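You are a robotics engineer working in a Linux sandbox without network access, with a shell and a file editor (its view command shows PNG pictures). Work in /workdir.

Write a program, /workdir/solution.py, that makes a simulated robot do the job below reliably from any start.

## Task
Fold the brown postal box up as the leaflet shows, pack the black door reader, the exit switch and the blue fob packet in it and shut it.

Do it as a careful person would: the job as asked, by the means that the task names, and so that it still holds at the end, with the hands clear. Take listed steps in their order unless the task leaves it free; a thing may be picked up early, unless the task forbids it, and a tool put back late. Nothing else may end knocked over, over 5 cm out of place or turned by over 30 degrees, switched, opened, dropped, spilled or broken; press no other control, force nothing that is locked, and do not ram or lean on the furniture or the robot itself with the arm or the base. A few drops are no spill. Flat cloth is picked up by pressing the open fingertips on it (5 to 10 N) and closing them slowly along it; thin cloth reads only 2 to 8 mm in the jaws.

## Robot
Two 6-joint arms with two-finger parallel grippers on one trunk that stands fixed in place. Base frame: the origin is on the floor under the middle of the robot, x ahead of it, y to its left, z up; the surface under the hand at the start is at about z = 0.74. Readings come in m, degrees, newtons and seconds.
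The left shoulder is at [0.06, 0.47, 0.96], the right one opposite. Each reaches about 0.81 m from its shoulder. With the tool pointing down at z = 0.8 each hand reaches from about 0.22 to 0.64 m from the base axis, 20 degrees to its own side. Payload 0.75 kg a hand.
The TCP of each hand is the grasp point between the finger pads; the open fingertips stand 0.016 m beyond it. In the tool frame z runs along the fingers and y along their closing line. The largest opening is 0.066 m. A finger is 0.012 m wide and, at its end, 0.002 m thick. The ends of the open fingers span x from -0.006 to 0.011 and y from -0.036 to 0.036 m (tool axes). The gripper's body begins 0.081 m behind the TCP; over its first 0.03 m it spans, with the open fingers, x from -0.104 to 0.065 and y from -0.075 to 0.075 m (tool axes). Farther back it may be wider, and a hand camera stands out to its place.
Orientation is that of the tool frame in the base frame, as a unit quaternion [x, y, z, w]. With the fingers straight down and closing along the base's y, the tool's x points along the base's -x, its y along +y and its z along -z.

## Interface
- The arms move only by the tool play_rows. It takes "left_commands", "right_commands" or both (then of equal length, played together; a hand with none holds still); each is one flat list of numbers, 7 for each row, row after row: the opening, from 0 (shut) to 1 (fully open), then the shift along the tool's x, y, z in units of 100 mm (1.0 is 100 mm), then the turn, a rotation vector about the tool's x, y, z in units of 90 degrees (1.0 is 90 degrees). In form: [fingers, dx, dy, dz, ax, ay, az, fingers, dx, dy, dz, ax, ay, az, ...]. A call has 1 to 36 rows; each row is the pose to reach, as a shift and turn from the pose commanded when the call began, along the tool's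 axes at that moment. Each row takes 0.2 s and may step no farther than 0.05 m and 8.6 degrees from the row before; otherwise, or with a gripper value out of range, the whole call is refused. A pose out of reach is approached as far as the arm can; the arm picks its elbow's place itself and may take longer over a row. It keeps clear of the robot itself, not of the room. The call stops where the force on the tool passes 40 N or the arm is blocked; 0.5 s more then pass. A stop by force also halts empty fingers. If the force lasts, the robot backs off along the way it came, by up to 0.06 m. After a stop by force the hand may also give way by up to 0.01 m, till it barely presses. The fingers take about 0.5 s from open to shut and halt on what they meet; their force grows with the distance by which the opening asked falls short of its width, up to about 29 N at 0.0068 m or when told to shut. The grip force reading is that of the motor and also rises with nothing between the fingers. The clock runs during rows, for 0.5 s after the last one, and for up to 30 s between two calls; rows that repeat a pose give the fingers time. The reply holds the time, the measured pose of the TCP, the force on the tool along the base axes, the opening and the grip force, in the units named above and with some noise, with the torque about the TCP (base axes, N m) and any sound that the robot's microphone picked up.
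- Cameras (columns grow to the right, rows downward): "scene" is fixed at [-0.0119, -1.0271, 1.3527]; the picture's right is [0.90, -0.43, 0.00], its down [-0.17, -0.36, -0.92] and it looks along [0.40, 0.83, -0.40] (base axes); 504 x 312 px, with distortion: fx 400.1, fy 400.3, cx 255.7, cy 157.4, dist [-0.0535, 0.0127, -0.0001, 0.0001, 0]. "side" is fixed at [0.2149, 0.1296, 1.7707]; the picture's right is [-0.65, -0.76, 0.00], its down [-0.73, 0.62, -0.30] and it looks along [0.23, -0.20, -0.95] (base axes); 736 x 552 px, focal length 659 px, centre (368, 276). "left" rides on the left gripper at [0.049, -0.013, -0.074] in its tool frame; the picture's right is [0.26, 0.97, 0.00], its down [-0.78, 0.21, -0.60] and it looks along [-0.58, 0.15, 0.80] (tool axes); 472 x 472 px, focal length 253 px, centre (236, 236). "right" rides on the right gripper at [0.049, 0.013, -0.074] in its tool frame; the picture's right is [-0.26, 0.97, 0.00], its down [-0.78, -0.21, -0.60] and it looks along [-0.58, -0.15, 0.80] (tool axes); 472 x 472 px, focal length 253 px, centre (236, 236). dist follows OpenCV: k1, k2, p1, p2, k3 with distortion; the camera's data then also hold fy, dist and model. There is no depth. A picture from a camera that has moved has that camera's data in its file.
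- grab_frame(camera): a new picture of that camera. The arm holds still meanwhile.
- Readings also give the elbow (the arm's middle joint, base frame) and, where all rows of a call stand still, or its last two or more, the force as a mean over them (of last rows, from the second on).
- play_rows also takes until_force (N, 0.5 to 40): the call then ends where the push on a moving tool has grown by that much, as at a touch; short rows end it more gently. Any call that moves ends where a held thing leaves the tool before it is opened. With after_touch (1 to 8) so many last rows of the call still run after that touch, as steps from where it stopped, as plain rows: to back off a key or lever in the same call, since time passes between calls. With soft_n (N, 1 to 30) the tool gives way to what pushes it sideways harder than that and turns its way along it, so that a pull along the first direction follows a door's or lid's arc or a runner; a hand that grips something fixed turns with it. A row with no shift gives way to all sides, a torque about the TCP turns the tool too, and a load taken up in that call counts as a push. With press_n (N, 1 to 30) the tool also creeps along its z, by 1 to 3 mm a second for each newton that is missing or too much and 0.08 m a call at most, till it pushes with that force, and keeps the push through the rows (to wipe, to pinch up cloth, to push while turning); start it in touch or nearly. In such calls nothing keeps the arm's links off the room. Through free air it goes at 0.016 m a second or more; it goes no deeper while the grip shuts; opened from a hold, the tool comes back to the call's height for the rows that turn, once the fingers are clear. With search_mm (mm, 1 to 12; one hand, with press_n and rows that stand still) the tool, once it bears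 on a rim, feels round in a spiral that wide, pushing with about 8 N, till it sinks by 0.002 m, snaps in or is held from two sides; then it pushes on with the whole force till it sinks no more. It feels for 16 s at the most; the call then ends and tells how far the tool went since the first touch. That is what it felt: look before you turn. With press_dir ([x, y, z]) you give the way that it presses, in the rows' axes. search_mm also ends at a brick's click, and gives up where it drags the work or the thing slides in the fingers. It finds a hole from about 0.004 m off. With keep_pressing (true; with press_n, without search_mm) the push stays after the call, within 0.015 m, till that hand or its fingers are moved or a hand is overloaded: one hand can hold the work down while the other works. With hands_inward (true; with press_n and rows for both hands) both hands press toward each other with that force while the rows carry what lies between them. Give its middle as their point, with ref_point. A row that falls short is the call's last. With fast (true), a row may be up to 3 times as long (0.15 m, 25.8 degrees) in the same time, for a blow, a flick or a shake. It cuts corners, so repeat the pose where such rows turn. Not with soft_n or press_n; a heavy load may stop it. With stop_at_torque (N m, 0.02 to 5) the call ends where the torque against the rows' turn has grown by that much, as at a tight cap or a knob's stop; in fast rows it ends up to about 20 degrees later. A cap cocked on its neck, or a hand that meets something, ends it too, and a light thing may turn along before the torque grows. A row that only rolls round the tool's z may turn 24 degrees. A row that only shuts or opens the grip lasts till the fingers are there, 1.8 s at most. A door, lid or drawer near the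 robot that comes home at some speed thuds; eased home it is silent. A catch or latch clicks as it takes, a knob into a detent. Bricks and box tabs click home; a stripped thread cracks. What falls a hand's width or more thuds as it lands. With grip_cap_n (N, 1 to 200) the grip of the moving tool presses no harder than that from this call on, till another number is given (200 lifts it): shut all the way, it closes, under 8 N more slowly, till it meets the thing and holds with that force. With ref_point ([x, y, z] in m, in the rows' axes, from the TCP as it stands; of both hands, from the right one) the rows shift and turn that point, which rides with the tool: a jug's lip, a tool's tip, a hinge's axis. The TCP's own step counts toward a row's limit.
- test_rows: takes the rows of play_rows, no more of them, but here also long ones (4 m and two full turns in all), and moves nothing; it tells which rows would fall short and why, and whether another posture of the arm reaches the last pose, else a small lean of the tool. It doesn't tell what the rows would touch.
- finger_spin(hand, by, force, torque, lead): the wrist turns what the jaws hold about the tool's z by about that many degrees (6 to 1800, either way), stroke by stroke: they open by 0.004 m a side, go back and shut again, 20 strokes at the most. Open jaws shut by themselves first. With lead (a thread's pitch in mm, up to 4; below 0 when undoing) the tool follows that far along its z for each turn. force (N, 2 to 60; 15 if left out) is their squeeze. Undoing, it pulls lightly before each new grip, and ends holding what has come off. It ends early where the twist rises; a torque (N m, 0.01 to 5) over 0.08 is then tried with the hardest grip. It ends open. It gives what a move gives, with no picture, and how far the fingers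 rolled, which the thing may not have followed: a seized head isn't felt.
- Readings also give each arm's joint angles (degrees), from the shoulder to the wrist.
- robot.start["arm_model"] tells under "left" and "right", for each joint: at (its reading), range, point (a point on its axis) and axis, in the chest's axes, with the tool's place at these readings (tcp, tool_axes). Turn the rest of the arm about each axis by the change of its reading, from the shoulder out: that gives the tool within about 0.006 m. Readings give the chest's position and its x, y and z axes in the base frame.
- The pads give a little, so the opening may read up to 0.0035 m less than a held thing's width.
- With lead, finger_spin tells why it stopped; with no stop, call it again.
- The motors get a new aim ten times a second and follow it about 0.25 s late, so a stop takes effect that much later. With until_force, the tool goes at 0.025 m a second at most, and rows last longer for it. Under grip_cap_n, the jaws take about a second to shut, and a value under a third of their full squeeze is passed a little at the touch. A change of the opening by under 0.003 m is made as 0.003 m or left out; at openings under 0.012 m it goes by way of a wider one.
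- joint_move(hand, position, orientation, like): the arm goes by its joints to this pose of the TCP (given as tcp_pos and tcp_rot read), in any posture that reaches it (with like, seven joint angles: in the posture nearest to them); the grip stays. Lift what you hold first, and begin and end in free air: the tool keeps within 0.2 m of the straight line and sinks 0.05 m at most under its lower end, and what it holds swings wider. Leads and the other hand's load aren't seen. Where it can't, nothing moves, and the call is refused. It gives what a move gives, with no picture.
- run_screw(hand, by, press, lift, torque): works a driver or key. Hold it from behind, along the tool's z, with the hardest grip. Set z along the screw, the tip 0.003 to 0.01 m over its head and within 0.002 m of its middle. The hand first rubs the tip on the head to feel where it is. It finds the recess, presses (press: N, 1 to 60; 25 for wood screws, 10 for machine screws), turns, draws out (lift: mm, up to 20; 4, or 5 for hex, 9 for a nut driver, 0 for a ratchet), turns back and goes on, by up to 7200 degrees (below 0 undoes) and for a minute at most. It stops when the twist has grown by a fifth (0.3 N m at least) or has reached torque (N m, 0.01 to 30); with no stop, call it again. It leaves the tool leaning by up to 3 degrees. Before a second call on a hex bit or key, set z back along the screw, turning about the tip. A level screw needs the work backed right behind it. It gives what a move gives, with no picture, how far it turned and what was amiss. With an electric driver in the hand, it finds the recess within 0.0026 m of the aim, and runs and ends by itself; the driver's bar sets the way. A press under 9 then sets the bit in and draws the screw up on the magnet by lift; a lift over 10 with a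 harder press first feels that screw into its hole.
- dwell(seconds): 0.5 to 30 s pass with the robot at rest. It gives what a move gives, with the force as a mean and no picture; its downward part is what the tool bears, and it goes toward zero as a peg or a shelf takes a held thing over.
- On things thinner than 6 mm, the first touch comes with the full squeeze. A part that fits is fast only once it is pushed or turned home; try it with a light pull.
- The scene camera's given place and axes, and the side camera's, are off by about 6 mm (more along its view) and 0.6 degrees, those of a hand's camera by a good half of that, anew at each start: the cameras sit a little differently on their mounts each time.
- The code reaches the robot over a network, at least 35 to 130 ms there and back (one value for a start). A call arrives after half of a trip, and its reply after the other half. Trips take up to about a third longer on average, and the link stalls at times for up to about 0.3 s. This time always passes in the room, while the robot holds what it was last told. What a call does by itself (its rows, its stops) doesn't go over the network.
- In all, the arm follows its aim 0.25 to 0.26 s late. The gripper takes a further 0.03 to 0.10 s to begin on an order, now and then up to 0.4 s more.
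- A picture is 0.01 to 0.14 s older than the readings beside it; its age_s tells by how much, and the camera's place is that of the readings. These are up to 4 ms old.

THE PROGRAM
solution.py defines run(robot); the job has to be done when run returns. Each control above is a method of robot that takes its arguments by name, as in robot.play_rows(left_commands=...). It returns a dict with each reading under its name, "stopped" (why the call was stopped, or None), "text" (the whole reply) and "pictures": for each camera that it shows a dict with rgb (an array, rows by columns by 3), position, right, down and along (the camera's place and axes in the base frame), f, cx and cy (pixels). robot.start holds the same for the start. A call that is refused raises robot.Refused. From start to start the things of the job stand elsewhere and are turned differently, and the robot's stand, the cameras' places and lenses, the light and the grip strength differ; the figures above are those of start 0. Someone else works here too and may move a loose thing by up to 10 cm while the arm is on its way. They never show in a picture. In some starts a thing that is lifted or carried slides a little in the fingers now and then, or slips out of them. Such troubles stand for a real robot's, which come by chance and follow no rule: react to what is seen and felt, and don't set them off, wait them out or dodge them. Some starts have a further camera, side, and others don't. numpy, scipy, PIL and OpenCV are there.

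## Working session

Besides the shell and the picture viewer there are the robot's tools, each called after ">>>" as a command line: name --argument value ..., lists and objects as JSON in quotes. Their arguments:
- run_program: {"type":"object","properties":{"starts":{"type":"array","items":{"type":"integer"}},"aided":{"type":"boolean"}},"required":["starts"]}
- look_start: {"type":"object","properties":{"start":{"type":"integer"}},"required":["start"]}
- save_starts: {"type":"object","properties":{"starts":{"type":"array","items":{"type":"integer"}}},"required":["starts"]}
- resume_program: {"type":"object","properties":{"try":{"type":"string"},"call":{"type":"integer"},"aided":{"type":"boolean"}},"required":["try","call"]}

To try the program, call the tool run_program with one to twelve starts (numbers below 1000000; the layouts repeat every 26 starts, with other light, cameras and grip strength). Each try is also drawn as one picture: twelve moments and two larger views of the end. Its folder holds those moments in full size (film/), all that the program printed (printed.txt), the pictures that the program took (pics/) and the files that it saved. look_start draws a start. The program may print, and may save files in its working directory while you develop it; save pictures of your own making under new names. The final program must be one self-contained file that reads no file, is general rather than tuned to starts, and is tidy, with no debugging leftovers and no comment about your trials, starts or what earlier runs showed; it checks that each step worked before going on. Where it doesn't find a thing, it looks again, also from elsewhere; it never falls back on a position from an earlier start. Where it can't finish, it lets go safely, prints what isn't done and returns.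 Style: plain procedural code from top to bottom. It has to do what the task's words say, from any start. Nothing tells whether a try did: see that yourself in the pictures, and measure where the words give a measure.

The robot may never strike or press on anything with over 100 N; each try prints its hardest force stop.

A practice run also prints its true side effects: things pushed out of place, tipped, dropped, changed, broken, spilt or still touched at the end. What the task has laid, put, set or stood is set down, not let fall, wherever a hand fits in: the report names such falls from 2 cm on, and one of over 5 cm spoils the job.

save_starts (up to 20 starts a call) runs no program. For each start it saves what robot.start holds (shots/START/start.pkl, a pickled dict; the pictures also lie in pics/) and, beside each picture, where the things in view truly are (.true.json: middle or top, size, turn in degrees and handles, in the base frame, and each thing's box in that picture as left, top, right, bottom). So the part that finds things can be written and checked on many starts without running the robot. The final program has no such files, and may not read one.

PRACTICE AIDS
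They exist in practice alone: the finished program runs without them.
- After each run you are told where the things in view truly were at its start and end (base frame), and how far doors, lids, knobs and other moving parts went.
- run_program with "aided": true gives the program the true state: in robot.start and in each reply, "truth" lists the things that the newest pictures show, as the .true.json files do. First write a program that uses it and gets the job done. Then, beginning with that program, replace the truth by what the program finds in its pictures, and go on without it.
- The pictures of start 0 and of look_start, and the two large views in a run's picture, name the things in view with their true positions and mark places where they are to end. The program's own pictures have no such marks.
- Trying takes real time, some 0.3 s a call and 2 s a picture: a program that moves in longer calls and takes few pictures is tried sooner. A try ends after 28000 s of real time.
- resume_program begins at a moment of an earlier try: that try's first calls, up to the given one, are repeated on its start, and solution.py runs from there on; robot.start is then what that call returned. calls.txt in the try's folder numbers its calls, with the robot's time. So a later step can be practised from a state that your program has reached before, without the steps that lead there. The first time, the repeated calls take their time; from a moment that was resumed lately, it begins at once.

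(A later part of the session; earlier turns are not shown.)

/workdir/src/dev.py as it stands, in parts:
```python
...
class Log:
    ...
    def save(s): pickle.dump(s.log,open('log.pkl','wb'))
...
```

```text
truly, at the end (base frame, m): brown postal box middle [0.38, 0.053, 0.741], turned -180.0 degrees; black door reader middle [0.384, 0.01, 0.752], turned -180.0 degrees; brown postal box inside top [0.38, 0.052, 0.743], turned -180.0 degrees; exit switch middle [0.412, 0.079, 0.752], turned -89.0 degrees; blue fob packet middle [0.347, 0.076, 0.751], turned -90.0 degrees; order board middle [0.381, -0.279, 0.744], turned -76.0 degrees; brown postal box wall top middle [0.38, 0.132, 0.79], turned to 89.7 degrees (shut 90.0, open 0.0); brown postal box right front ear middle [0.318, 0.132, 0.765], turned to 89.6 degrees (shut 90.0, open 0.0); brown postal box front wall middle [0.38, 0.135, 0.766], turned to 89.4 degrees (shut 90.0, open 0.0); brown postal box inner wall middle [0.38, 0.128, 0.766], turned to 89.5 degrees (shut 90.0, open 0.0); brown postal box lid flap middle [0.38, 0.124, 0.77], turned to 87.0 degrees (shut 90.0, open 0.0); brown postal box left front ear middle [0.443, 0.132, 0.765], turned to 89.6 degrees (shut 90.0, open 0.0); brown postal box lid middle [0.38, 0.046, 0.789], turned to 92.6 degrees (shut 90.0, open 0.0); brown postal box back wall middle [0.38, -0.029, 0.766], turned to 87.4 degrees (shut 90.0, open 0.0); brown postal box right back ear middle [0.316, -0.025, 0.765], turned to 89.6 degrees (shut 90.0, open 0.0); brown postal box right lid wing middle [0.294, 0.049, 0.771], turned to 90.5 degrees (shut 90.0, open 0.0)
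truly, parts that move: brown postal box lid flap turns from 90 (shut) to 0 (open) degrees: 0 at the start, 0 to 130.3 on the way, 87 at the end; brown postal box lid turns from 90 (shut) to 0 (open) degrees: 0 at the start, -0.6 to 92.6 on the way, 92.6 at the end; brown postal box right back ear turns from 90 (shut) to 0 (open) degrees: 0 at the start, -69.7 to 154.2 on the way, 89.6 at the end; brown postal box right lid wing turns from 90 (shut) to 0 (open) degrees: 0 at the start, 0 to 162.6 on the way, 90.5 at the end; brown postal box right side turns from 90 (shut) to 0 (open) degrees: 0 at the start, 0 to 158 on the way, 90.1 at the end; brown postal box left lid wing turns from 90 (shut) to 0 (open) degrees: 0 at the start, 0 to 154.9 on the way, 91.8 at the end; brown postal box back wall turns from 90 (shut) to 0 (open) degrees: -0 at the start, -0.1 to 90.5 on the way, 87.4 at the end; brown postal box right front ear turns from 90 (shut) to 0 (open) degrees: -0 at the start, -69.8 to 151.4 on the way, 89.6 at the end
The box is folded, packed and shut.

start 253: the program ran to its end; ended at 1078 s after 526 calls; force stops 0; side effects: none; picture: runs/095_start253/film.png
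truly, at the start (base frame, m): brown postal box middle [0.45, 0.05, 0.741], turned -180.0 degrees; black door reader middle [0.513, -0.363, 0.757], turned -75.0 degrees; brown postal box inside top [0.45, 0.048, 0.743], turned -180.0 degrees; exit switch middle [0.43, -0.384, 0.757], turned -75.0 degrees; blue fob packet middle [0.35, -0.405, 0.756], turned -75.0 degrees; brown postal box right side middle [0.334, 0.05, 0.741], turned to 0.0 degrees (shut 90.0, open 0.0); brown postal box right back ear middle [0.335, -0.056, 0.741], turned to 0.0 degrees (shut 90.0, open 0.0); brown postal box right front ear middle [0.334, 0.157, 0.741], turned to -0.0 degrees (shut 90.0, open 0.0); brown postal box right lid wing middle [0.345, -0.16, 0.741], turned to 0.0 degrees (shut 90.0, open 0.0); brown postal box back wall middle [0.45, -0.056, 0.741], turned to -0.0 degrees (shut 90.0, open 0.0); order board middle [0.426, -0.386, 0.744], turned -75.0 degrees; brown postal box lid middle [0.45, -0.157, 0.741], turned to 0.0 degrees (shut 90.0, open 0.0); brown postal box front wall middle [0.45, 0.155, 0.741], turned to -0.0 degrees (shut 90.0, open 0.0); brown postal box wall top middle [0.45, 0.183, 0.741], turned to -0.0 degrees (shut 90.0, open 0.0); brown postal box lid flap middle [0.45, -0.253, 0.741], turned to 0.0 degrees (shut 90.0, open 0.0); brown postal box inner wall middle [0.45, 0.21, 0.741], turned to 0.0 degrees (shut 90.0, open 0.0)
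truly, at the end (base frame, m): brown postal box middle [0.376, 0.059, 0.741], turned 179.0 degrees; black door reader middle [0.378, 0.014, 0.752], turned -180.0 degrees; brown postal box inside top [0.376, 0.057, 0.743], turned 179.0 degrees; exit switch middle [0.406, 0.082, 0.752], turned -89.0 degrees; blue fob packet middle [0.344, 0.082, 0.751], turned -91.0 degrees; order board middle [0.426, -0.386, 0.744], turned -75.0 degrees; brown postal box wall top middle [0.377, 0.137, 0.79], turned to 89.2 degrees (shut 90.0, open 0.0); brown postal box right front ear middle [0.315, 0.138, 0.765], turned to 89.6 degrees (shut 90.0, open 0.0); brown postal box front wall middle [0.377, 0.141, 0.766], turned to 89.4 degrees (shut 90.0, open 0.0); brown postal box inner wall middle [0.377, 0.133, 0.766], turned to 89.9 degrees (shut 90.0, open 0.0); brown postal box lid flap middle [0.377, 0.129, 0.77], turned to 87.2 degrees (shut 90.0, open 0.0); brown postal box left front ear middle [0.439, 0.136, 0.765], turned to 89.6 degrees (shut 90.0, open 0.0); brown postal box lid middle [0.375, 0.052, 0.79], turned to 92.4 degrees (shut 90.0, open 0.0); brown postal box right lid wing middle [0.289, 0.056, 0.771], turned to 90.9 degrees (shut 90.0, open 0.0); brown postal box right side middle [0.284, 0.06, 0.766], turned to 90.1 degrees (shut 90.0, open 0.0); brown postal box back wall middle [0.374, -0.024, 0.766], turned to 87.4 degrees (shut 90.0, open 0.0)
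truly, parts that move: brown postal box right side turns from 90 (shut) to 0 (open) degrees: 0 at the start, 0 to 157.3 on the way, 90.1 at the end; brown postal box right back ear turns from 90 (shut) to 0 (open) degrees: 0 at the start, -67.3 to 154 on the way, 89.4 at the end; brown postal box right front ear turns from 90 (shut) to 0 (open) degrees: -0 at the start, -67.3 to 156.3 on the way, 89.6 at the end; brown postal box right lid wing turns from 90 (shut) to 0 (open) degrees: 0 at the start, 0 to 162.5 on the way, 90.9 at the end; brown postal box back wall turns from 90 (shut) to 0 (open) degrees: -0 at the start, -0.6 to 90.5 on the way, 87.4 at the end; brown postal box lid turns from 90 (shut) to 0 (open) degrees: 0 at the start, -0.8 to 92.4 on the way, 92.4 at the end; brown postal box front wall turns from 90 (shut) to 0 (open) degrees: -0 at the start, -0.5 to 90.6 on the way, 89.4 at the end; brown postal box wall top turns from 90 (shut) to 0 (open) degrees: -0 at the start, -3.9 to 96.2 on the way, 89.2 at the end
The box is folded, packed and shut.

start 254: the program ran to its end; ended at 1076 s after 522 calls; force stops 0; side effects: none; picture: runs/095_start254/film.png
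truly, at the start (base frame, m): brown postal box middle [0.45, 0.05, 0.741], turned -180.0 degrees; black door reader middle [0.511, -0.414, 0.757], turned -113.0 degrees; brown postal box inside top [0.45, 0.048, 0.743], turned -180.0 degrees; exit switch middle [0.433, -0.381, 0.757], turned -113.0 degrees; blue fob packet middle [0.356, -0.349, 0.756], turned -113.0 degrees; brown postal box right side middle [0.334, 0.05, 0.741], turned to 0.0 degrees (shut 90.0, open 0.0); brown postal box right back ear middle [0.335, -0.056, 0.741], turned to 0.0 degrees (shut 90.0, open 0.0); brown postal box right front ear middle [0.334, 0.157, 0.741], turned to -0.0 degrees (shut 90.0, open 0.0); brown postal box right lid wing middle [0.345, -0.16, 0.741], turned to 0.0 degrees (shut 90.0, open 0.0); brown postal box back wall middle [0.45, -0.056, 0.741], turned to -0.0 degrees (shut 90.0, open 0.0); brown postal box front wall middle [0.45, 0.155, 0.741], turned to -0.0 degrees (shut 90.0, open 0.0); brown postal box lid middle [0.45, -0.157, 0.741], turned to 0.0 degrees (shut 90.0, open 0.0); brown postal box wall top middle [0.45, 0.183, 0.741], turned to -0.0 degrees (shut 90.0, open 0.0); order board middle [0.428, -0.379, 0.744], turned -113.0 degrees; brown postal box inner wall middle [0.45, 0.21, 0.741], turned to 0.0 degrees (shut 90.0, open 0.0); brown postal box lid flap middle [0.45, -0.253, 0.741], turned to 0.0 degrees (shut 90.0, open 0.0)
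truly, at the end (base frame, m): brown postal box middle [0.387, 0.068, 0.741], turned 179.0 degrees; black door reader middle [0.391, 0.025, 0.752], turned 180.0 degrees; brown postal box inside top [0.387, 0.067, 0.743], turned 179.0 degrees; exit switch middle [0.419, 0.09, 0.752], turned -90.0 degrees; blue fob packet middle [0.36, 0.096, 0.751], turned -91.0 degrees; order board middle [0.428, -0.379, 0.744], turned -113.0 degrees; brown postal box wall top middle [0.388, 0.147, 0.789], turned to 92.0 degrees (shut 90.0, open 0.0); brown postal box right front ear middle [0.325, 0.148, 0.766], turned to 89.6 degrees (shut 90.0, open 0.0); brown postal box front wall middle [0.388, 0.15, 0.766], turned to 89.4 degrees (shut 90.0, open 0.0); brown postal box lid flap middle [0.387, 0.139, 0.773], turned to 88.0 degrees (shut 90.0, open 0.0); brown postal box inner wall middle [0.387, 0.143, 0.766], turned to 87.1 degrees (shut 90.0, open 0.0); brown postal box left front ear middle [0.45, 0.146, 0.766], turned to 89.6 degrees (shut 90.0, open 0.0); brown postal box lid middle [0.387, 0.061, 0.791], turned to 91.4 degrees (shut 90.0, open 0.0); brown postal box right lid wing middle [0.3, 0.066, 0.773], turned to 91.2 degrees (shut 90.0, open 0.0); brown postal box right side middle [0.295, 0.069, 0.766], turned to 90.0 degrees (shut 90.0, open 0.0); brown postal box back wall middle [0.386, -0.014, 0.766], turned to 87.3 degrees (shut 90.0, open 0.0)
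truly, parts that move: brown postal box right side turns from 90 (shut) to 0 (open) degrees: 0 at the start, 0 to 157.6 on the way, 90 at the end; brown postal box right back ear turns from 90 (shut) to 0 (open) degrees: 0 at the start, -68.2 to 153.2 on the way, 90 at the end; brown postal box right front ear turns from 90 (shut) to 0 (open) degrees: -0 at the start, -68.2 to 154.4 on the way, 89.6 at the end; brown postal box right lid wing turns from 90 (shut) to 0 (open) degrees: 0 at the start, 0 to 162.2 on the way, 91.2 at the end; brown postal box back wall turns from 90 (shut) to 0 (open) degrees: -0 at the start, -0.9 to 90.5 on the way, 87.3 at the end; brown postal box front wall turns from 90 (shut) to 0 (open) degrees: -0 at the start, -0.6 to 90.5 on the way, 89.4 at the end; brown postal box lid turns from 90 (shut) to 0 (open) degrees: 0 at the start, -0.9 to 91.4 on the way, 91.4 at the end; brown postal box wall top turns from 90 (shut) to 0 (open) degrees: -0 at the start, -0.5 to 97 on the way, 92 at the end
The box is folded, packed and shut.

start 255: the program ran to its end; ended at 1130 s after 545 calls; force stops 0; side effects: none; picture: runs/095_start255/film.png
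truly, at the start (base frame, m): brown postal box middle [0.5, 0.2, 0.741], turned -180.0 degrees; black door reader middle [0.587, -0.252, 0.757], turned -88.0 degrees; brown postal box inside top [0.5, 0.198, 0.743], turned -180.0 degrees; exit switch middle [0.502, -0.256, 0.757], turned -88.0 degrees; blue fob packet middle [0.42, -0.259, 0.756], turned -88.0 degrees; order board middle [0.497, -0.256, 0.744], turned -88.0 degrees; brown postal box lid flap middle [0.5, -0.103, 0.741], turned to 0.0 degrees (shut 90.0, open 0.0); brown postal box right lid wing middle [0.395, -0.01, 0.741], turned to 0.0 degrees (shut 90.0, open 0.0); brown postal box lid middle [0.5, -0.007, 0.741], turned to 0.0 degrees (shut 90.0, open 0.0); brown postal box right back ear middle [0.385, 0.094, 0.741], turned to 0.0 degrees (shut 90.0, open 0.0); brown postal box right side middle [0.384, 0.2, 0.741], turned to 0.0 degrees (shut 90.0, open 0.0); brown postal box left lid wing middle [0.605, -0.01, 0.741], turned to 0.0 degrees (shut 90.0, open 0.0); brown postal box right front ear middle [0.384, 0.307, 0.741], turned to -0.0 degrees (shut 90.0, open 0.0); brown postal box back wall middle [0.5, 0.094, 0.741], turned to -0.0 degrees (shut 90.0, open 0.0); brown postal box front wall middle [0.5, 0.305, 0.741], turned to -0.0 degrees (shut 90.0, open 0.0); brown postal box left back ear middle [0.615, 0.094, 0.741], turned to 0.0 degrees (shut 90.0, open 0.0)
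truly, at the end (base frame, m): brown postal box middle [0.382, 0.058, 0.741], turned 179.0 degrees; black door reader middle [0.383, 0.013, 0.752], turned 180.0 degrees; brown postal box inside top [0.382, 0.056, 0.743], turned 179.0 degrees; exit switch middle [0.416, 0.08, 0.752], turned -91.0 degrees; blue fob packet middle [0.353, 0.082, 0.751], turned -92.0 degrees; order board middle [0.498, -0.256, 0.744], turned -88.0 degrees; brown postal box wall top middle [0.384, 0.136, 0.79], turned to 89.8 degrees (shut 90.0, open 0.0); brown postal box right front ear middle [0.322, 0.138, 0.766], turned to 89.6 degrees (shut 90.0, open 0.0); brown postal box front wall middle [0.384, 0.139, 0.766], turned to 89.4 degrees (shut 90.0, open 0.0); brown postal box inner wall middle [0.384, 0.132, 0.766], turned to 89.4 degrees (shut 90.0, open 0.0); brown postal box lid flap middle [0.384, 0.128, 0.77], turned to 87.0 degrees (shut 90.0, open 0.0); brown postal box left front ear middle [0.446, 0.134, 0.766], turned to 89.6 degrees (shut 90.0, open 0.0); brown postal box lid middle [0.382, 0.051, 0.79], turned to 92.6 degrees (shut 90.0, open 0.0); brown postal box right lid wing middle [0.295, 0.056, 0.771], turned to 90.3 degrees (shut 90.0, open 0.0); brown postal box right side middle [0.291, 0.06, 0.766], turned to 90.0 degrees (shut 90.0, open 0.0); brown postal box back wall middle [0.38, -0.025, 0.766], turned to 87.4 degrees (shut 90.0, open 0.0)
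truly, parts that move: brown postal box lid flap turns from 90 (shut) to 0 (open) degrees: 0 at the start, 0 to 125 on the way, 87 at the end; brown postal box right lid wing turns from 90 (shut) to 0 (open) degrees: 0 at the start, 0 to 157.6 on the way, 90.3 at the end; brown postal box lid turns from 90 (shut) to 0 (open) degrees: 0 at the start, -0.9 to 92.6 on the way, 92.6 at the end; brown postal box right back ear turns from 90 (shut) to 0 (open) degrees: 0 at the start, -71.3 to 153.5 on the way, 89.4 at the end; brown postal box right side turns from 90 (shut) to 0 (open) degrees: 0 at the start, 0 to 158.5 on the way, 90 at the end; brown postal box left lid wing turns from 90 (shut) to 0 (open) degrees: 0 at the start, 0 to 155.1 on the way, 92.3 at the end; brown postal box right front ear turns from 90 (shut) to 0 (open) degrees: -0 at the start, -71.3 to 150.1 on the way, 89.6 at the end; brown postal box back wall turns from 90 (shut) to 0 (open) degrees: -0 at the start, -1 to 90.5 on the way, 87.4 at the end
The box is folded, packed and shut.

start 256: the program ran to its end; ended at 1103 s after 530 calls; force stops 0; side effects: none; picture: runs/095_start256/film.png
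truly, at the start (base frame, m): brown postal box middle [0.45, 0.15, 0.741], turned -180.0 degrees; black door reader middle [0.512, -0.274, 0.757], turned -86.0 degrees; brown postal box inside top [0.45, 0.148, 0.743], turned -180.0 degrees; exit switch middle [0.427, -0.279, 0.757], turned -86.0 degrees; blue fob packet middle [0.344, -0.284, 0.756], turned -86.0 degrees; brown postal box right back ear middle [0.335, 0.044, 0.741], turned to 0.0 degrees (shut 90.0, open 0.0); brown postal box right side middle [0.334, 0.15, 0.741], turned to 0.0 degrees (shut 90.0, open 0.0); brown postal box back wall middle [0.45, 0.044, 0.741], turned to -0.0 degrees (shut 90.0, open 0.0); order board middle [0.422, -0.279, 0.744], turned -86.0 degrees; brown postal box right lid wing middle [0.345, -0.06, 0.741], turned to 0.0 degrees (shut 90.0, open 0.0); brown postal box lid flap middle [0.45, -0.153, 0.741], turned to 0.0 degrees (shut 90.0, open 0.0); brown postal box lid middle [0.45, -0.057, 0.741], turned to 0.0 degrees (shut 90.0, open 0.0); brown postal box right front ear middle [0.334, 0.257, 0.741], turned to -0.0 degrees (shut 90.0, open 0.0); brown postal box left back ear middle [0.565, 0.044, 0.741], turned to 0.0 degrees (shut 90.0, open 0.0); brown postal box front wall middle [0.45, 0.255, 0.741], turned to -0.0 degrees (shut 90.0, open 0.0); brown postal box left side middle [0.566, 0.15, 0.741], turned to 0.0 degrees (shut 90.0, open 0.0)
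truly, at the end (base frame, m): brown postal box middle [0.368, 0.057, 0.741], turned 179.0 degrees; black door reader middle [0.37, 0.012, 0.752], turned 180.0 degrees; exit switch middle [0.397, 0.082, 0.752], turned -90.0 degrees; blue fob packet middle [0.337, 0.082, 0.751], turned -91.0 degrees; order board middle [0.422, -0.279, 0.744], turned -86.0 degrees; brown postal box wall top middle [0.369, 0.135, 0.789], turned to 91.5 degrees (shut 90.0, open 0.0); brown postal box right front ear middle [0.307, 0.136, 0.766], turned to 89.6 degrees (shut 90.0, open 0.0); brown postal box front wall middle [0.369, 0.139, 0.766], turned to 89.4 degrees (shut 90.0, open 0.0); brown postal box lid flap middle [0.369, 0.127, 0.772], turned to 87.6 degrees (shut 90.0, open 0.0); brown postal box inner wall middle [0.369, 0.132, 0.766], turned to 87.7 degrees (shut 90.0, open 0.0); brown postal box left front ear middle [0.432, 0.134, 0.766], turned to 89.6 degrees (shut 90.0, open 0.0); brown postal box lid middle [0.368, 0.05, 0.79], turned to 91.9 degrees (shut 90.0, open 0.0); brown postal box right lid wing middle [0.281, 0.054, 0.772], turned to 90.5 degrees (shut 90.0, open 0.0); brown postal box right side middle [0.277, 0.058, 0.766], turned to 90.0 degrees (shut 90.0, open 0.0); brown postal box back wall middle [0.367, -0.026, 0.766], turned to 87.3 degrees (shut 90.0, open 0.0); brown postal box left back ear middle [0.431, -0.023, 0.765], turned to 89.4 degrees (shut 90.0, open 0.0)
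truly, parts that move: brown postal box right back ear turns from 90 (shut) to 0 (open) degrees: 0 at the start, -70.2 to 153.1 on the way, 89.4 at the end; brown postal box right side turns from 90 (shut) to 0 (open) degrees: 0 at the start, 0 to 158.2 on the way, 90 at the end; brown postal box back wall turns from 90 (shut) to 0 (open) degrees: -0 at the start, -0.1 to 90.5 on the way, 87.3 at the end; brown postal box right lid wing turns from 90 (shut) to 0 (open) degrees: 0 at the start, 0 to 163 on the way, 90.5 at the end; brown postal box lid flap turns from 90 (shut) to 0 (open) degrees: 0 at the start, 0 to 127.1 on the way, 87.6 at the end; brown postal box lid turns from 90 (shut) to 0 (open) degrees: 0 at the start, -0.9 to 92 on the way, 91.9 at the end; brown postal box right front ear turns from 90 (shut) to 0 (open) degrees: -0 at the start, -70.2 to 153.9 on the way, 89.6 at the end; brown postal box left back ear turns from 90 (shut) to 0 (open) degrees: 0 at the start, -71.9 to 150.6 on the way, 89.4 at the end
The box is folded, packed and shut.

start 257: the program ran to its end; ended at 1182 s after 597 calls; force stops 0; side effects: none; picture: runs/095_start257/film.png
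truly, at the start (base frame, m): brown postal box middle [0.45, 0.05, 0.741], turned -180.0 degrees; black door reader middle [0.523, -0.376, 0.757], turned -78.0 degrees; brown postal box inside top [0.45, 0.048, 0.743], turned -180.0 degrees; exit switch middle [0.44, -0.394, 0.757], turned -78.0 degrees; blue fob packet middle [0.359, -0.411, 0.756], turned -78.0 degrees; brown postal box right back ear middle [0.335, -0.056, 0.741], turned to 0.0 degrees (shut 90.0, open 0.0); brown postal box right side middle [0.334, 0.05, 0.741], turned to 0.0 degrees (shut 90.0, open 0.0); brown postal box right lid wing middle [0.345, -0.16, 0.741], turned to 0.0 degrees (shut 90.0, open 0.0); order board middle [0.435, -0.395, 0.744], turned -78.0 degrees; brown postal box back wall middle [0.45, -0.056, 0.741], turned to -0.0 degrees (shut 90.0, open 0.0); brown postal box right front ear middle [0.334, 0.157, 0.741], turned to -0.0 degrees (shut 90.0, open 0.0); brown postal box lid flap middle [0.45, -0.253, 0.741], turned to 0.0 degrees (shut 90.0, open 0.0); brown postal box lid middle [0.45, -0.157, 0.741], turned to 0.0 degrees (shut 90.0, open 0.0); brown postal box front wall middle [0.45, 0.155, 0.741], turned to -0.0 degrees (shut 90.0, open 0.0); brown postal box wall top middle [0.45, 0.183, 0.741], turned to -0.0 degrees (shut 90.0, open 0.0); brown postal box inner wall middle [0.45, 0.21, 0.741], turned to 0.0 degrees (shut 90.0, open 0.0)
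truly, at the end (base frame, m): brown postal box middle [0.371, 0.058, 0.741], turned -180.0 degrees; black door reader middle [0.372, 0.014, 0.752], turned -179.0 degrees; brown postal box inside top [0.371, 0.056, 0.743], turned -180.0 degrees; exit switch middle [0.403, 0.085, 0.752], turned -88.0 degrees; blue fob packet middle [0.337, 0.079, 0.751], turned -90.0 degrees; order board middle [0.435, -0.395, 0.744], turned -78.0 degrees; brown postal box wall top middle [0.371, 0.136, 0.79], turned to 90.3 degrees (shut 90.0, open 0.0); brown postal box front wall middle [0.371, 0.139, 0.766], turned to 89.4 degrees (shut 90.0, open 0.0); brown postal box right front ear middle [0.309, 0.136, 0.766], turned to 89.6 degrees (shut 90.0, open 0.0); brown postal box inner wall middle [0.371, 0.132, 0.766], turned to 88.9 degrees (shut 90.0, open 0.0); brown postal box lid flap middle [0.371, 0.128, 0.77], turned to 87.1 degrees (shut 90.0, open 0.0); brown postal box left front ear middle [0.433, 0.137, 0.766], turned to 89.6 degrees (shut 90.0, open 0.0); brown postal box lid middle [0.372, 0.051, 0.79], turned to 92.5 degrees (shut 90.0, open 0.0); brown postal box back wall middle [0.372, -0.025, 0.766], turned to 87.4 degrees (shut 90.0, open 0.0); brown postal box right lid wing middle [0.285, 0.053, 0.771], turned to 90.5 degrees (shut 90.0, open 0.0); brown postal box right side middle [0.28, 0.057, 0.766], turned to 90.0 degrees (shut 90.0, open 0.0)
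truly, parts that move: brown postal box right back ear turns from 90 (shut) to 0 (open) degrees: 0 at the start, -66.9 to 153.5 on the way, 89.5 at the end; brown postal box right side turns from 90 (shut) to 0 (open) degrees: 0 at the start, 0 to 157.2 on the way, 90 at the end; brown postal box right lid wing turns from 90 (shut) to 0 (open) degrees: 0 at the start, 0 to 163.1 on the way, 90.5 at the end; brown postal box back wall turns from 90 (shut) to 0 (open) degrees: -0 at the start, -0.9 to 90.5 on the way, 87.4 at the end; brown postal box right front ear turns from 90 (shut) to 0 (open) degrees: -0 at the start, -67 to 154 on the way, 89.6 at the end; brown postal box lid flap turns from 90 (shut) to 0 (open) degrees: 0 at the start, 0 to 129.8 on the way, 87.1 at the end; brown postal box lid turns from 90 (shut) to 0 (open) degrees: 0 at the start, -0.6 to 92.5 on the way, 92.5 at the end; brown postal box front wall turns from 90 (shut) to 0 (open) degrees: -0 at the start, -0.3 to 90.5 on the way, 89.4 at the end
This has not worked: raise the lid's wings and flap
The box is folded, packed and shut.

start 258: the program ran to its end; ended at 1229 s after 612 calls; force stops 0; side effects: none; picture: runs/095_start258/film.png
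truly, at the start (base frame, m): brown postal box middle [0.35, 0.05, 0.741], turned -180.0 degrees; black door reader middle [0.426, -0.418, 0.757], turned -88.0 degrees; brown postal box inside top [0.35, 0.048, 0.743], turned -180.0 degrees; exit switch middle [0.341, -0.422, 0.757], turned -88.0 degrees; blue fob packet middle [0.258, -0.425, 0.756], turned -88.0 degrees; brown postal box back wall middle [0.35, -0.056, 0.741], turned to -0.0 degrees (shut 90.0, open 0.0); brown postal box left back ear middle [0.465, -0.056, 0.741], turned to 0.0 degrees (shut 90.0, open 0.0); brown postal box left side middle [0.466, 0.05, 0.741], turned to 0.0 degrees (shut 90.0, open 0.0); brown postal box right back ear middle [0.235, -0.056, 0.741], turned to 0.0 degrees (shut 90.0, open 0.0); brown postal box right side middle [0.234, 0.05, 0.741], turned to 0.0 degrees (shut 90.0, open 0.0); brown postal box lid middle [0.35, -0.157, 0.741], turned to 0.0 degrees (shut 90.0, open 0.0); brown postal box front wall middle [0.35, 0.155, 0.741], turned to -0.0 degrees (shut 90.0, open 0.0); brown postal box left lid wing middle [0.455, -0.16, 0.741], turned to 0.0 degrees (shut 90.0, open 0.0); brown postal box right lid wing middle [0.245, -0.16, 0.741], turned to 0.0 degrees (shut 90.0, open 0.0); brown postal box wall top middle [0.35, 0.183, 0.741], turned to -0.0 degrees (shut 90.0, open 0.0); order board middle [0.336, -0.422, 0.744], turned -88.0 degrees
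truly, at the end (base frame, m): brown postal box middle [0.381, 0.062, 0.741], turned -180.0 degrees; black door reader middle [0.383, 0.014, 0.752], turned -179.0 degrees; brown postal box inside top [0.381, 0.06, 0.743], turned -180.0 degrees; exit switch middle [0.413, 0.084, 0.752], turned -91.0 degrees; blue fob packet middle [0.349, 0.085, 0.751], turned -90.0 degrees; order board middle [0.336, -0.422, 0.744], turned -88.0 degrees; brown postal box wall top middle [0.381, 0.14, 0.79], turned to 88.7 degrees (shut 90.0, open 0.0); brown postal box right front ear middle [0.319, 0.14, 0.766], turned to 89.6 degrees (shut 90.0, open 0.0); brown postal box front wall middle [0.381, 0.144, 0.766], turned to 89.4 degrees (shut 90.0, open 0.0); brown postal box lid flap middle [0.381, 0.132, 0.772], turned to 87.7 degrees (shut 90.0, open 0.0); brown postal box inner wall middle [0.381, 0.137, 0.766], turned to 90.5 degrees (shut 90.0, open 0.0); brown postal box left front ear middle [0.443, 0.14, 0.766], turned to 89.6 degrees (shut 90.0, open 0.0); brown postal box lid middle [0.381, 0.055, 0.791], turned to 91.8 degrees (shut 90.0, open 0.0); brown postal box right lid wing middle [0.295, 0.058, 0.772], turned to 91.1 degrees (shut 90.0, open 0.0); brown postal box right side middle [0.29, 0.062, 0.766], turned to 89.9 degrees (shut 90.0, open 0.0); brown postal box back wall middle [0.381, -0.021, 0.766], turned to 87.3 degrees (shut 90.0, open 0.0)
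truly, parts that move: brown postal box back wall turns from 90 (shut) to 0 (open) degrees: -0 at the start, -0.5 to 90.5 on the way, 87.3 at the end; brown postal box left back ear turns from 90 (shut) to 0 (open) degrees: 0 at the start, -74.4 to 150 on the way, 89.4 at the end; brown postal box left side turns from 90 (shut) to 0 (open) degrees: 0 at the start, 0 to 159.6 on the way, 89.9 at the end; brown postal box right back ear turns from 90 (shut) to 0 (open) degrees: 0 at the start, -68.1 to 151.4 on the way, 89.4 at the end; brown postal box right side turns from 90 (shut) to 0 (open) degrees: 0 at the start, 0 to 157.5 on the way, 89.9 at the end; brown postal box lid turns from 90 (shut) to 0 (open) degrees: 0 at the start, -0.9 to 91.8 on the way, 91.8 at the end; brown postal box front wall turns from 90 (shut) to 0 (open) degrees: -0 at the start, -0.5 to 90.5 on the way, 89.4 at the end; brown postal box left lid wing turns from 90 (shut) to 0 (open) degrees: 0 at the start, 0 to 153.2 on the way, 89.3 at the end
The box is folded, packed and shut.
```

```bash
cd /workdir; md5sum solution.py; for d in runs/095_*; do echo "$d: $(tr '\n' '|' < $d/printed.txt)"; done; head -c 600 runs/095_start248/calls.txt; echo; ls runs/095_start248/pics | grep right.png | tr '\n' ' '; python3 - <<'PY'
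from PIL import Image
import glob
o=Image.new('RGB',(4*330,3*330))
for k,s in enumerate(range(247,259)):
    im=Image.open(sorted(glob.glob(f'runs/095_start{s}/pics/*left*.png'))[-1]).convert('RGB').crop((70,10,400,340))
    o.paste(im,(k%4*330,k//4*330))
o.save('/tmp/ends095.png')
PY
```

```text
78d7c04600d19854cc93f57feb07a210  solution.py
runs/095_start247: This has not worked: raise the lid's wings and flap|The box is folded, packed and shut.|
runs/095_start248: This has not worked: pack the door reader|The box is folded, packed and shut.|
runs/095_start249: The box is folded, packed and shut.|
runs/095_start250: The box is folded, packed and shut.|
runs/095_start251: The box is folded, packed and shut.|
runs/095_start252: The box is folded, packed and shut.|
runs/095_start253: The box is folded, packed and shut.|
runs/095_start254: The box is folded, packed and shut.|
runs/095_start255: The box is folded, packed and shut.|
runs/095_start256: The box is folded, packed and shut.|
runs/095_start257: This has not worked: raise the lid's wings and flap|The box is folded, packed and shut.|
runs/095_start258: The box is folded, packed and shut.|
1 1.9 s play_rows
2 3.6 s play_rows
3 4.4 s play_rows
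4 4.5 s grab_frame
5 8.4 s play_rows
6 9.2 s play_rows
7 9.2 s grab_frame
8 13.6 s play_rows
9 14.4 s play_rows
10 14.4 s grab_frame
11 16.5 s play_rows
12 20.7 s play_rows
13 21.5 s play_rows
14 21.5 s grab_frame
15 26.0 s play_rows
16 26.8 s play_rows
17 26.8 s grab_frame
18 29.2 s play_rows
19 32.2 s play_rows
20 34.9 s play_rows
21 36.3 s play_rows
22 40.7 s play_rows
23 42.3 s play_rows
24 45.3 s play_rows
25 47.9 s play_rows
26 48.6 s play_rows
27 48.7 s grab_frame
28 51.4 s play_rows
29 54.6 s play_rows
30 55.9 s play_rows
31 57.9 s 
000_right.png 017_right.png 021_right.png 071_right.png 075_right.png 079_right.png 082_right.png 086_right.png 321_right.png 339_right.png 359_right.png 389_right.png 405_right.png 417_right.png 434_right.png 460_right.png 463_right.png 466_right.png 469_right.png 472_right.png 477_right.png 481_right.png 485_right.png 502_right.png 506_right.png 509_right.png 514_right.png 530_right.png 534_right.png 537_right.png 540_right.png 557_right.png 
```

View /tmp/ends095.png

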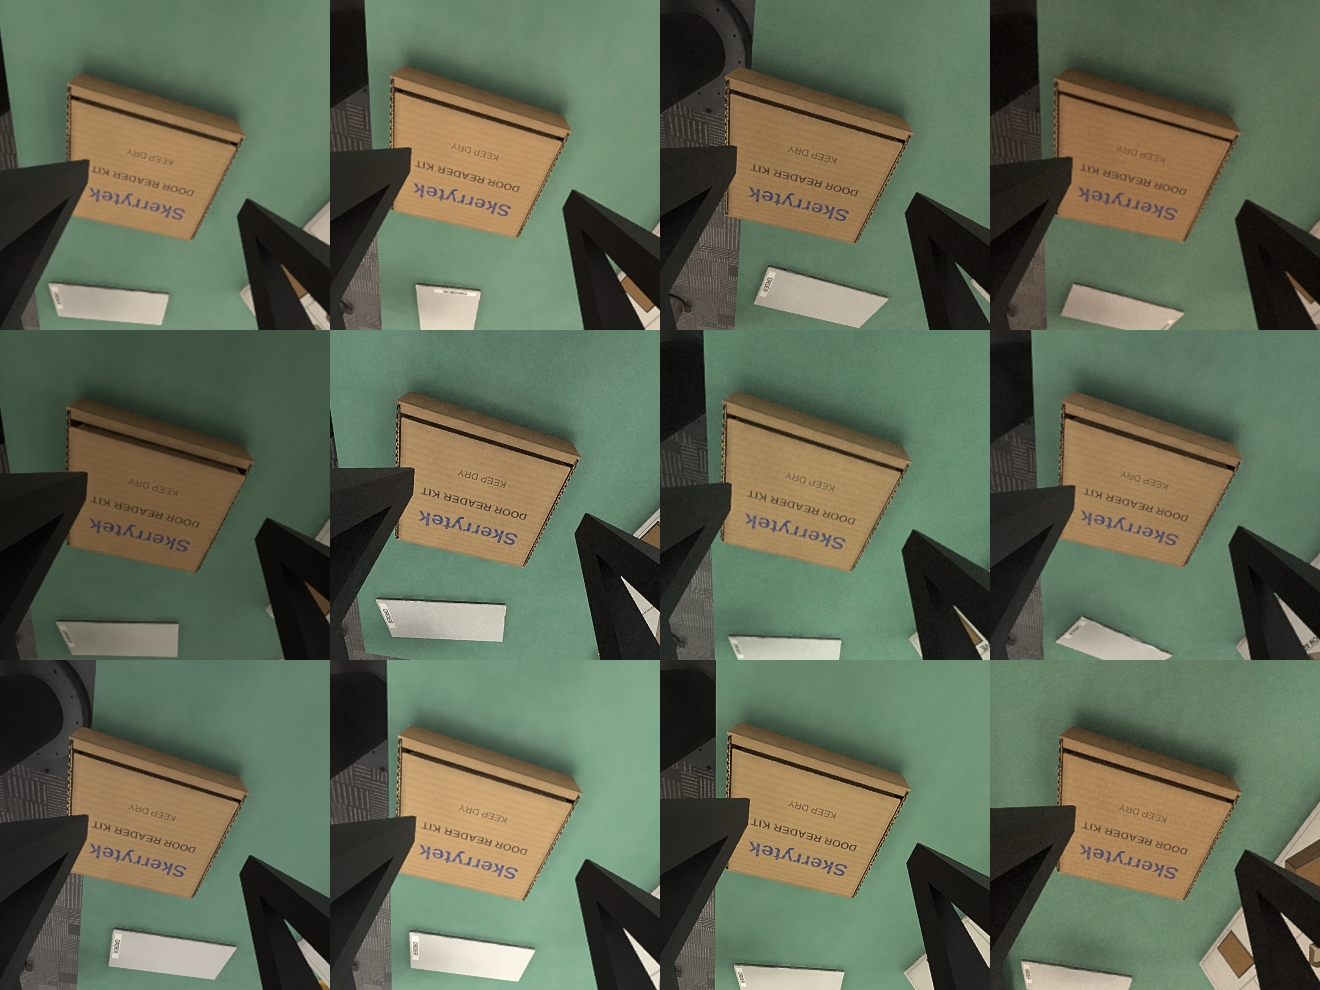

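```bash
cd /workdir && python3 - <<'PY'
from PIL import Image
o=Image.new('RGB',(6*236,236))
for k,n in enumerate((460,463,466,469,472,477)):
    o.paste(Image.open(f'runs/095_start248/pics/{n}_right.png').convert('RGB').resize((236,236)),(k*236,0))
o.save('/tmp/p248.png')
PY
```

```text
(no output)
```

View /tmp/p248.png

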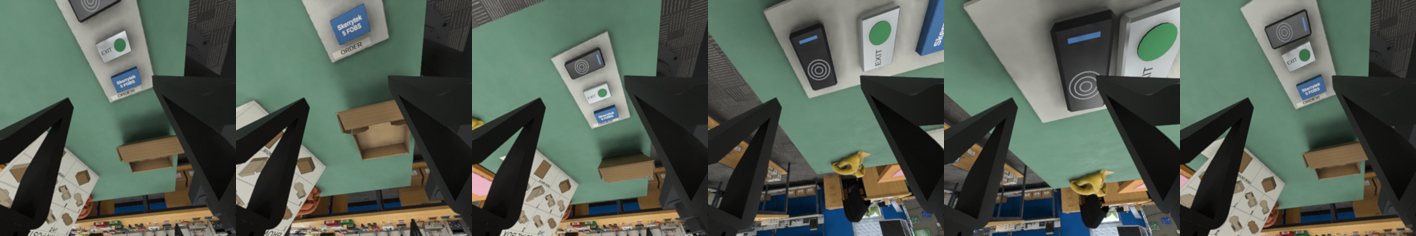

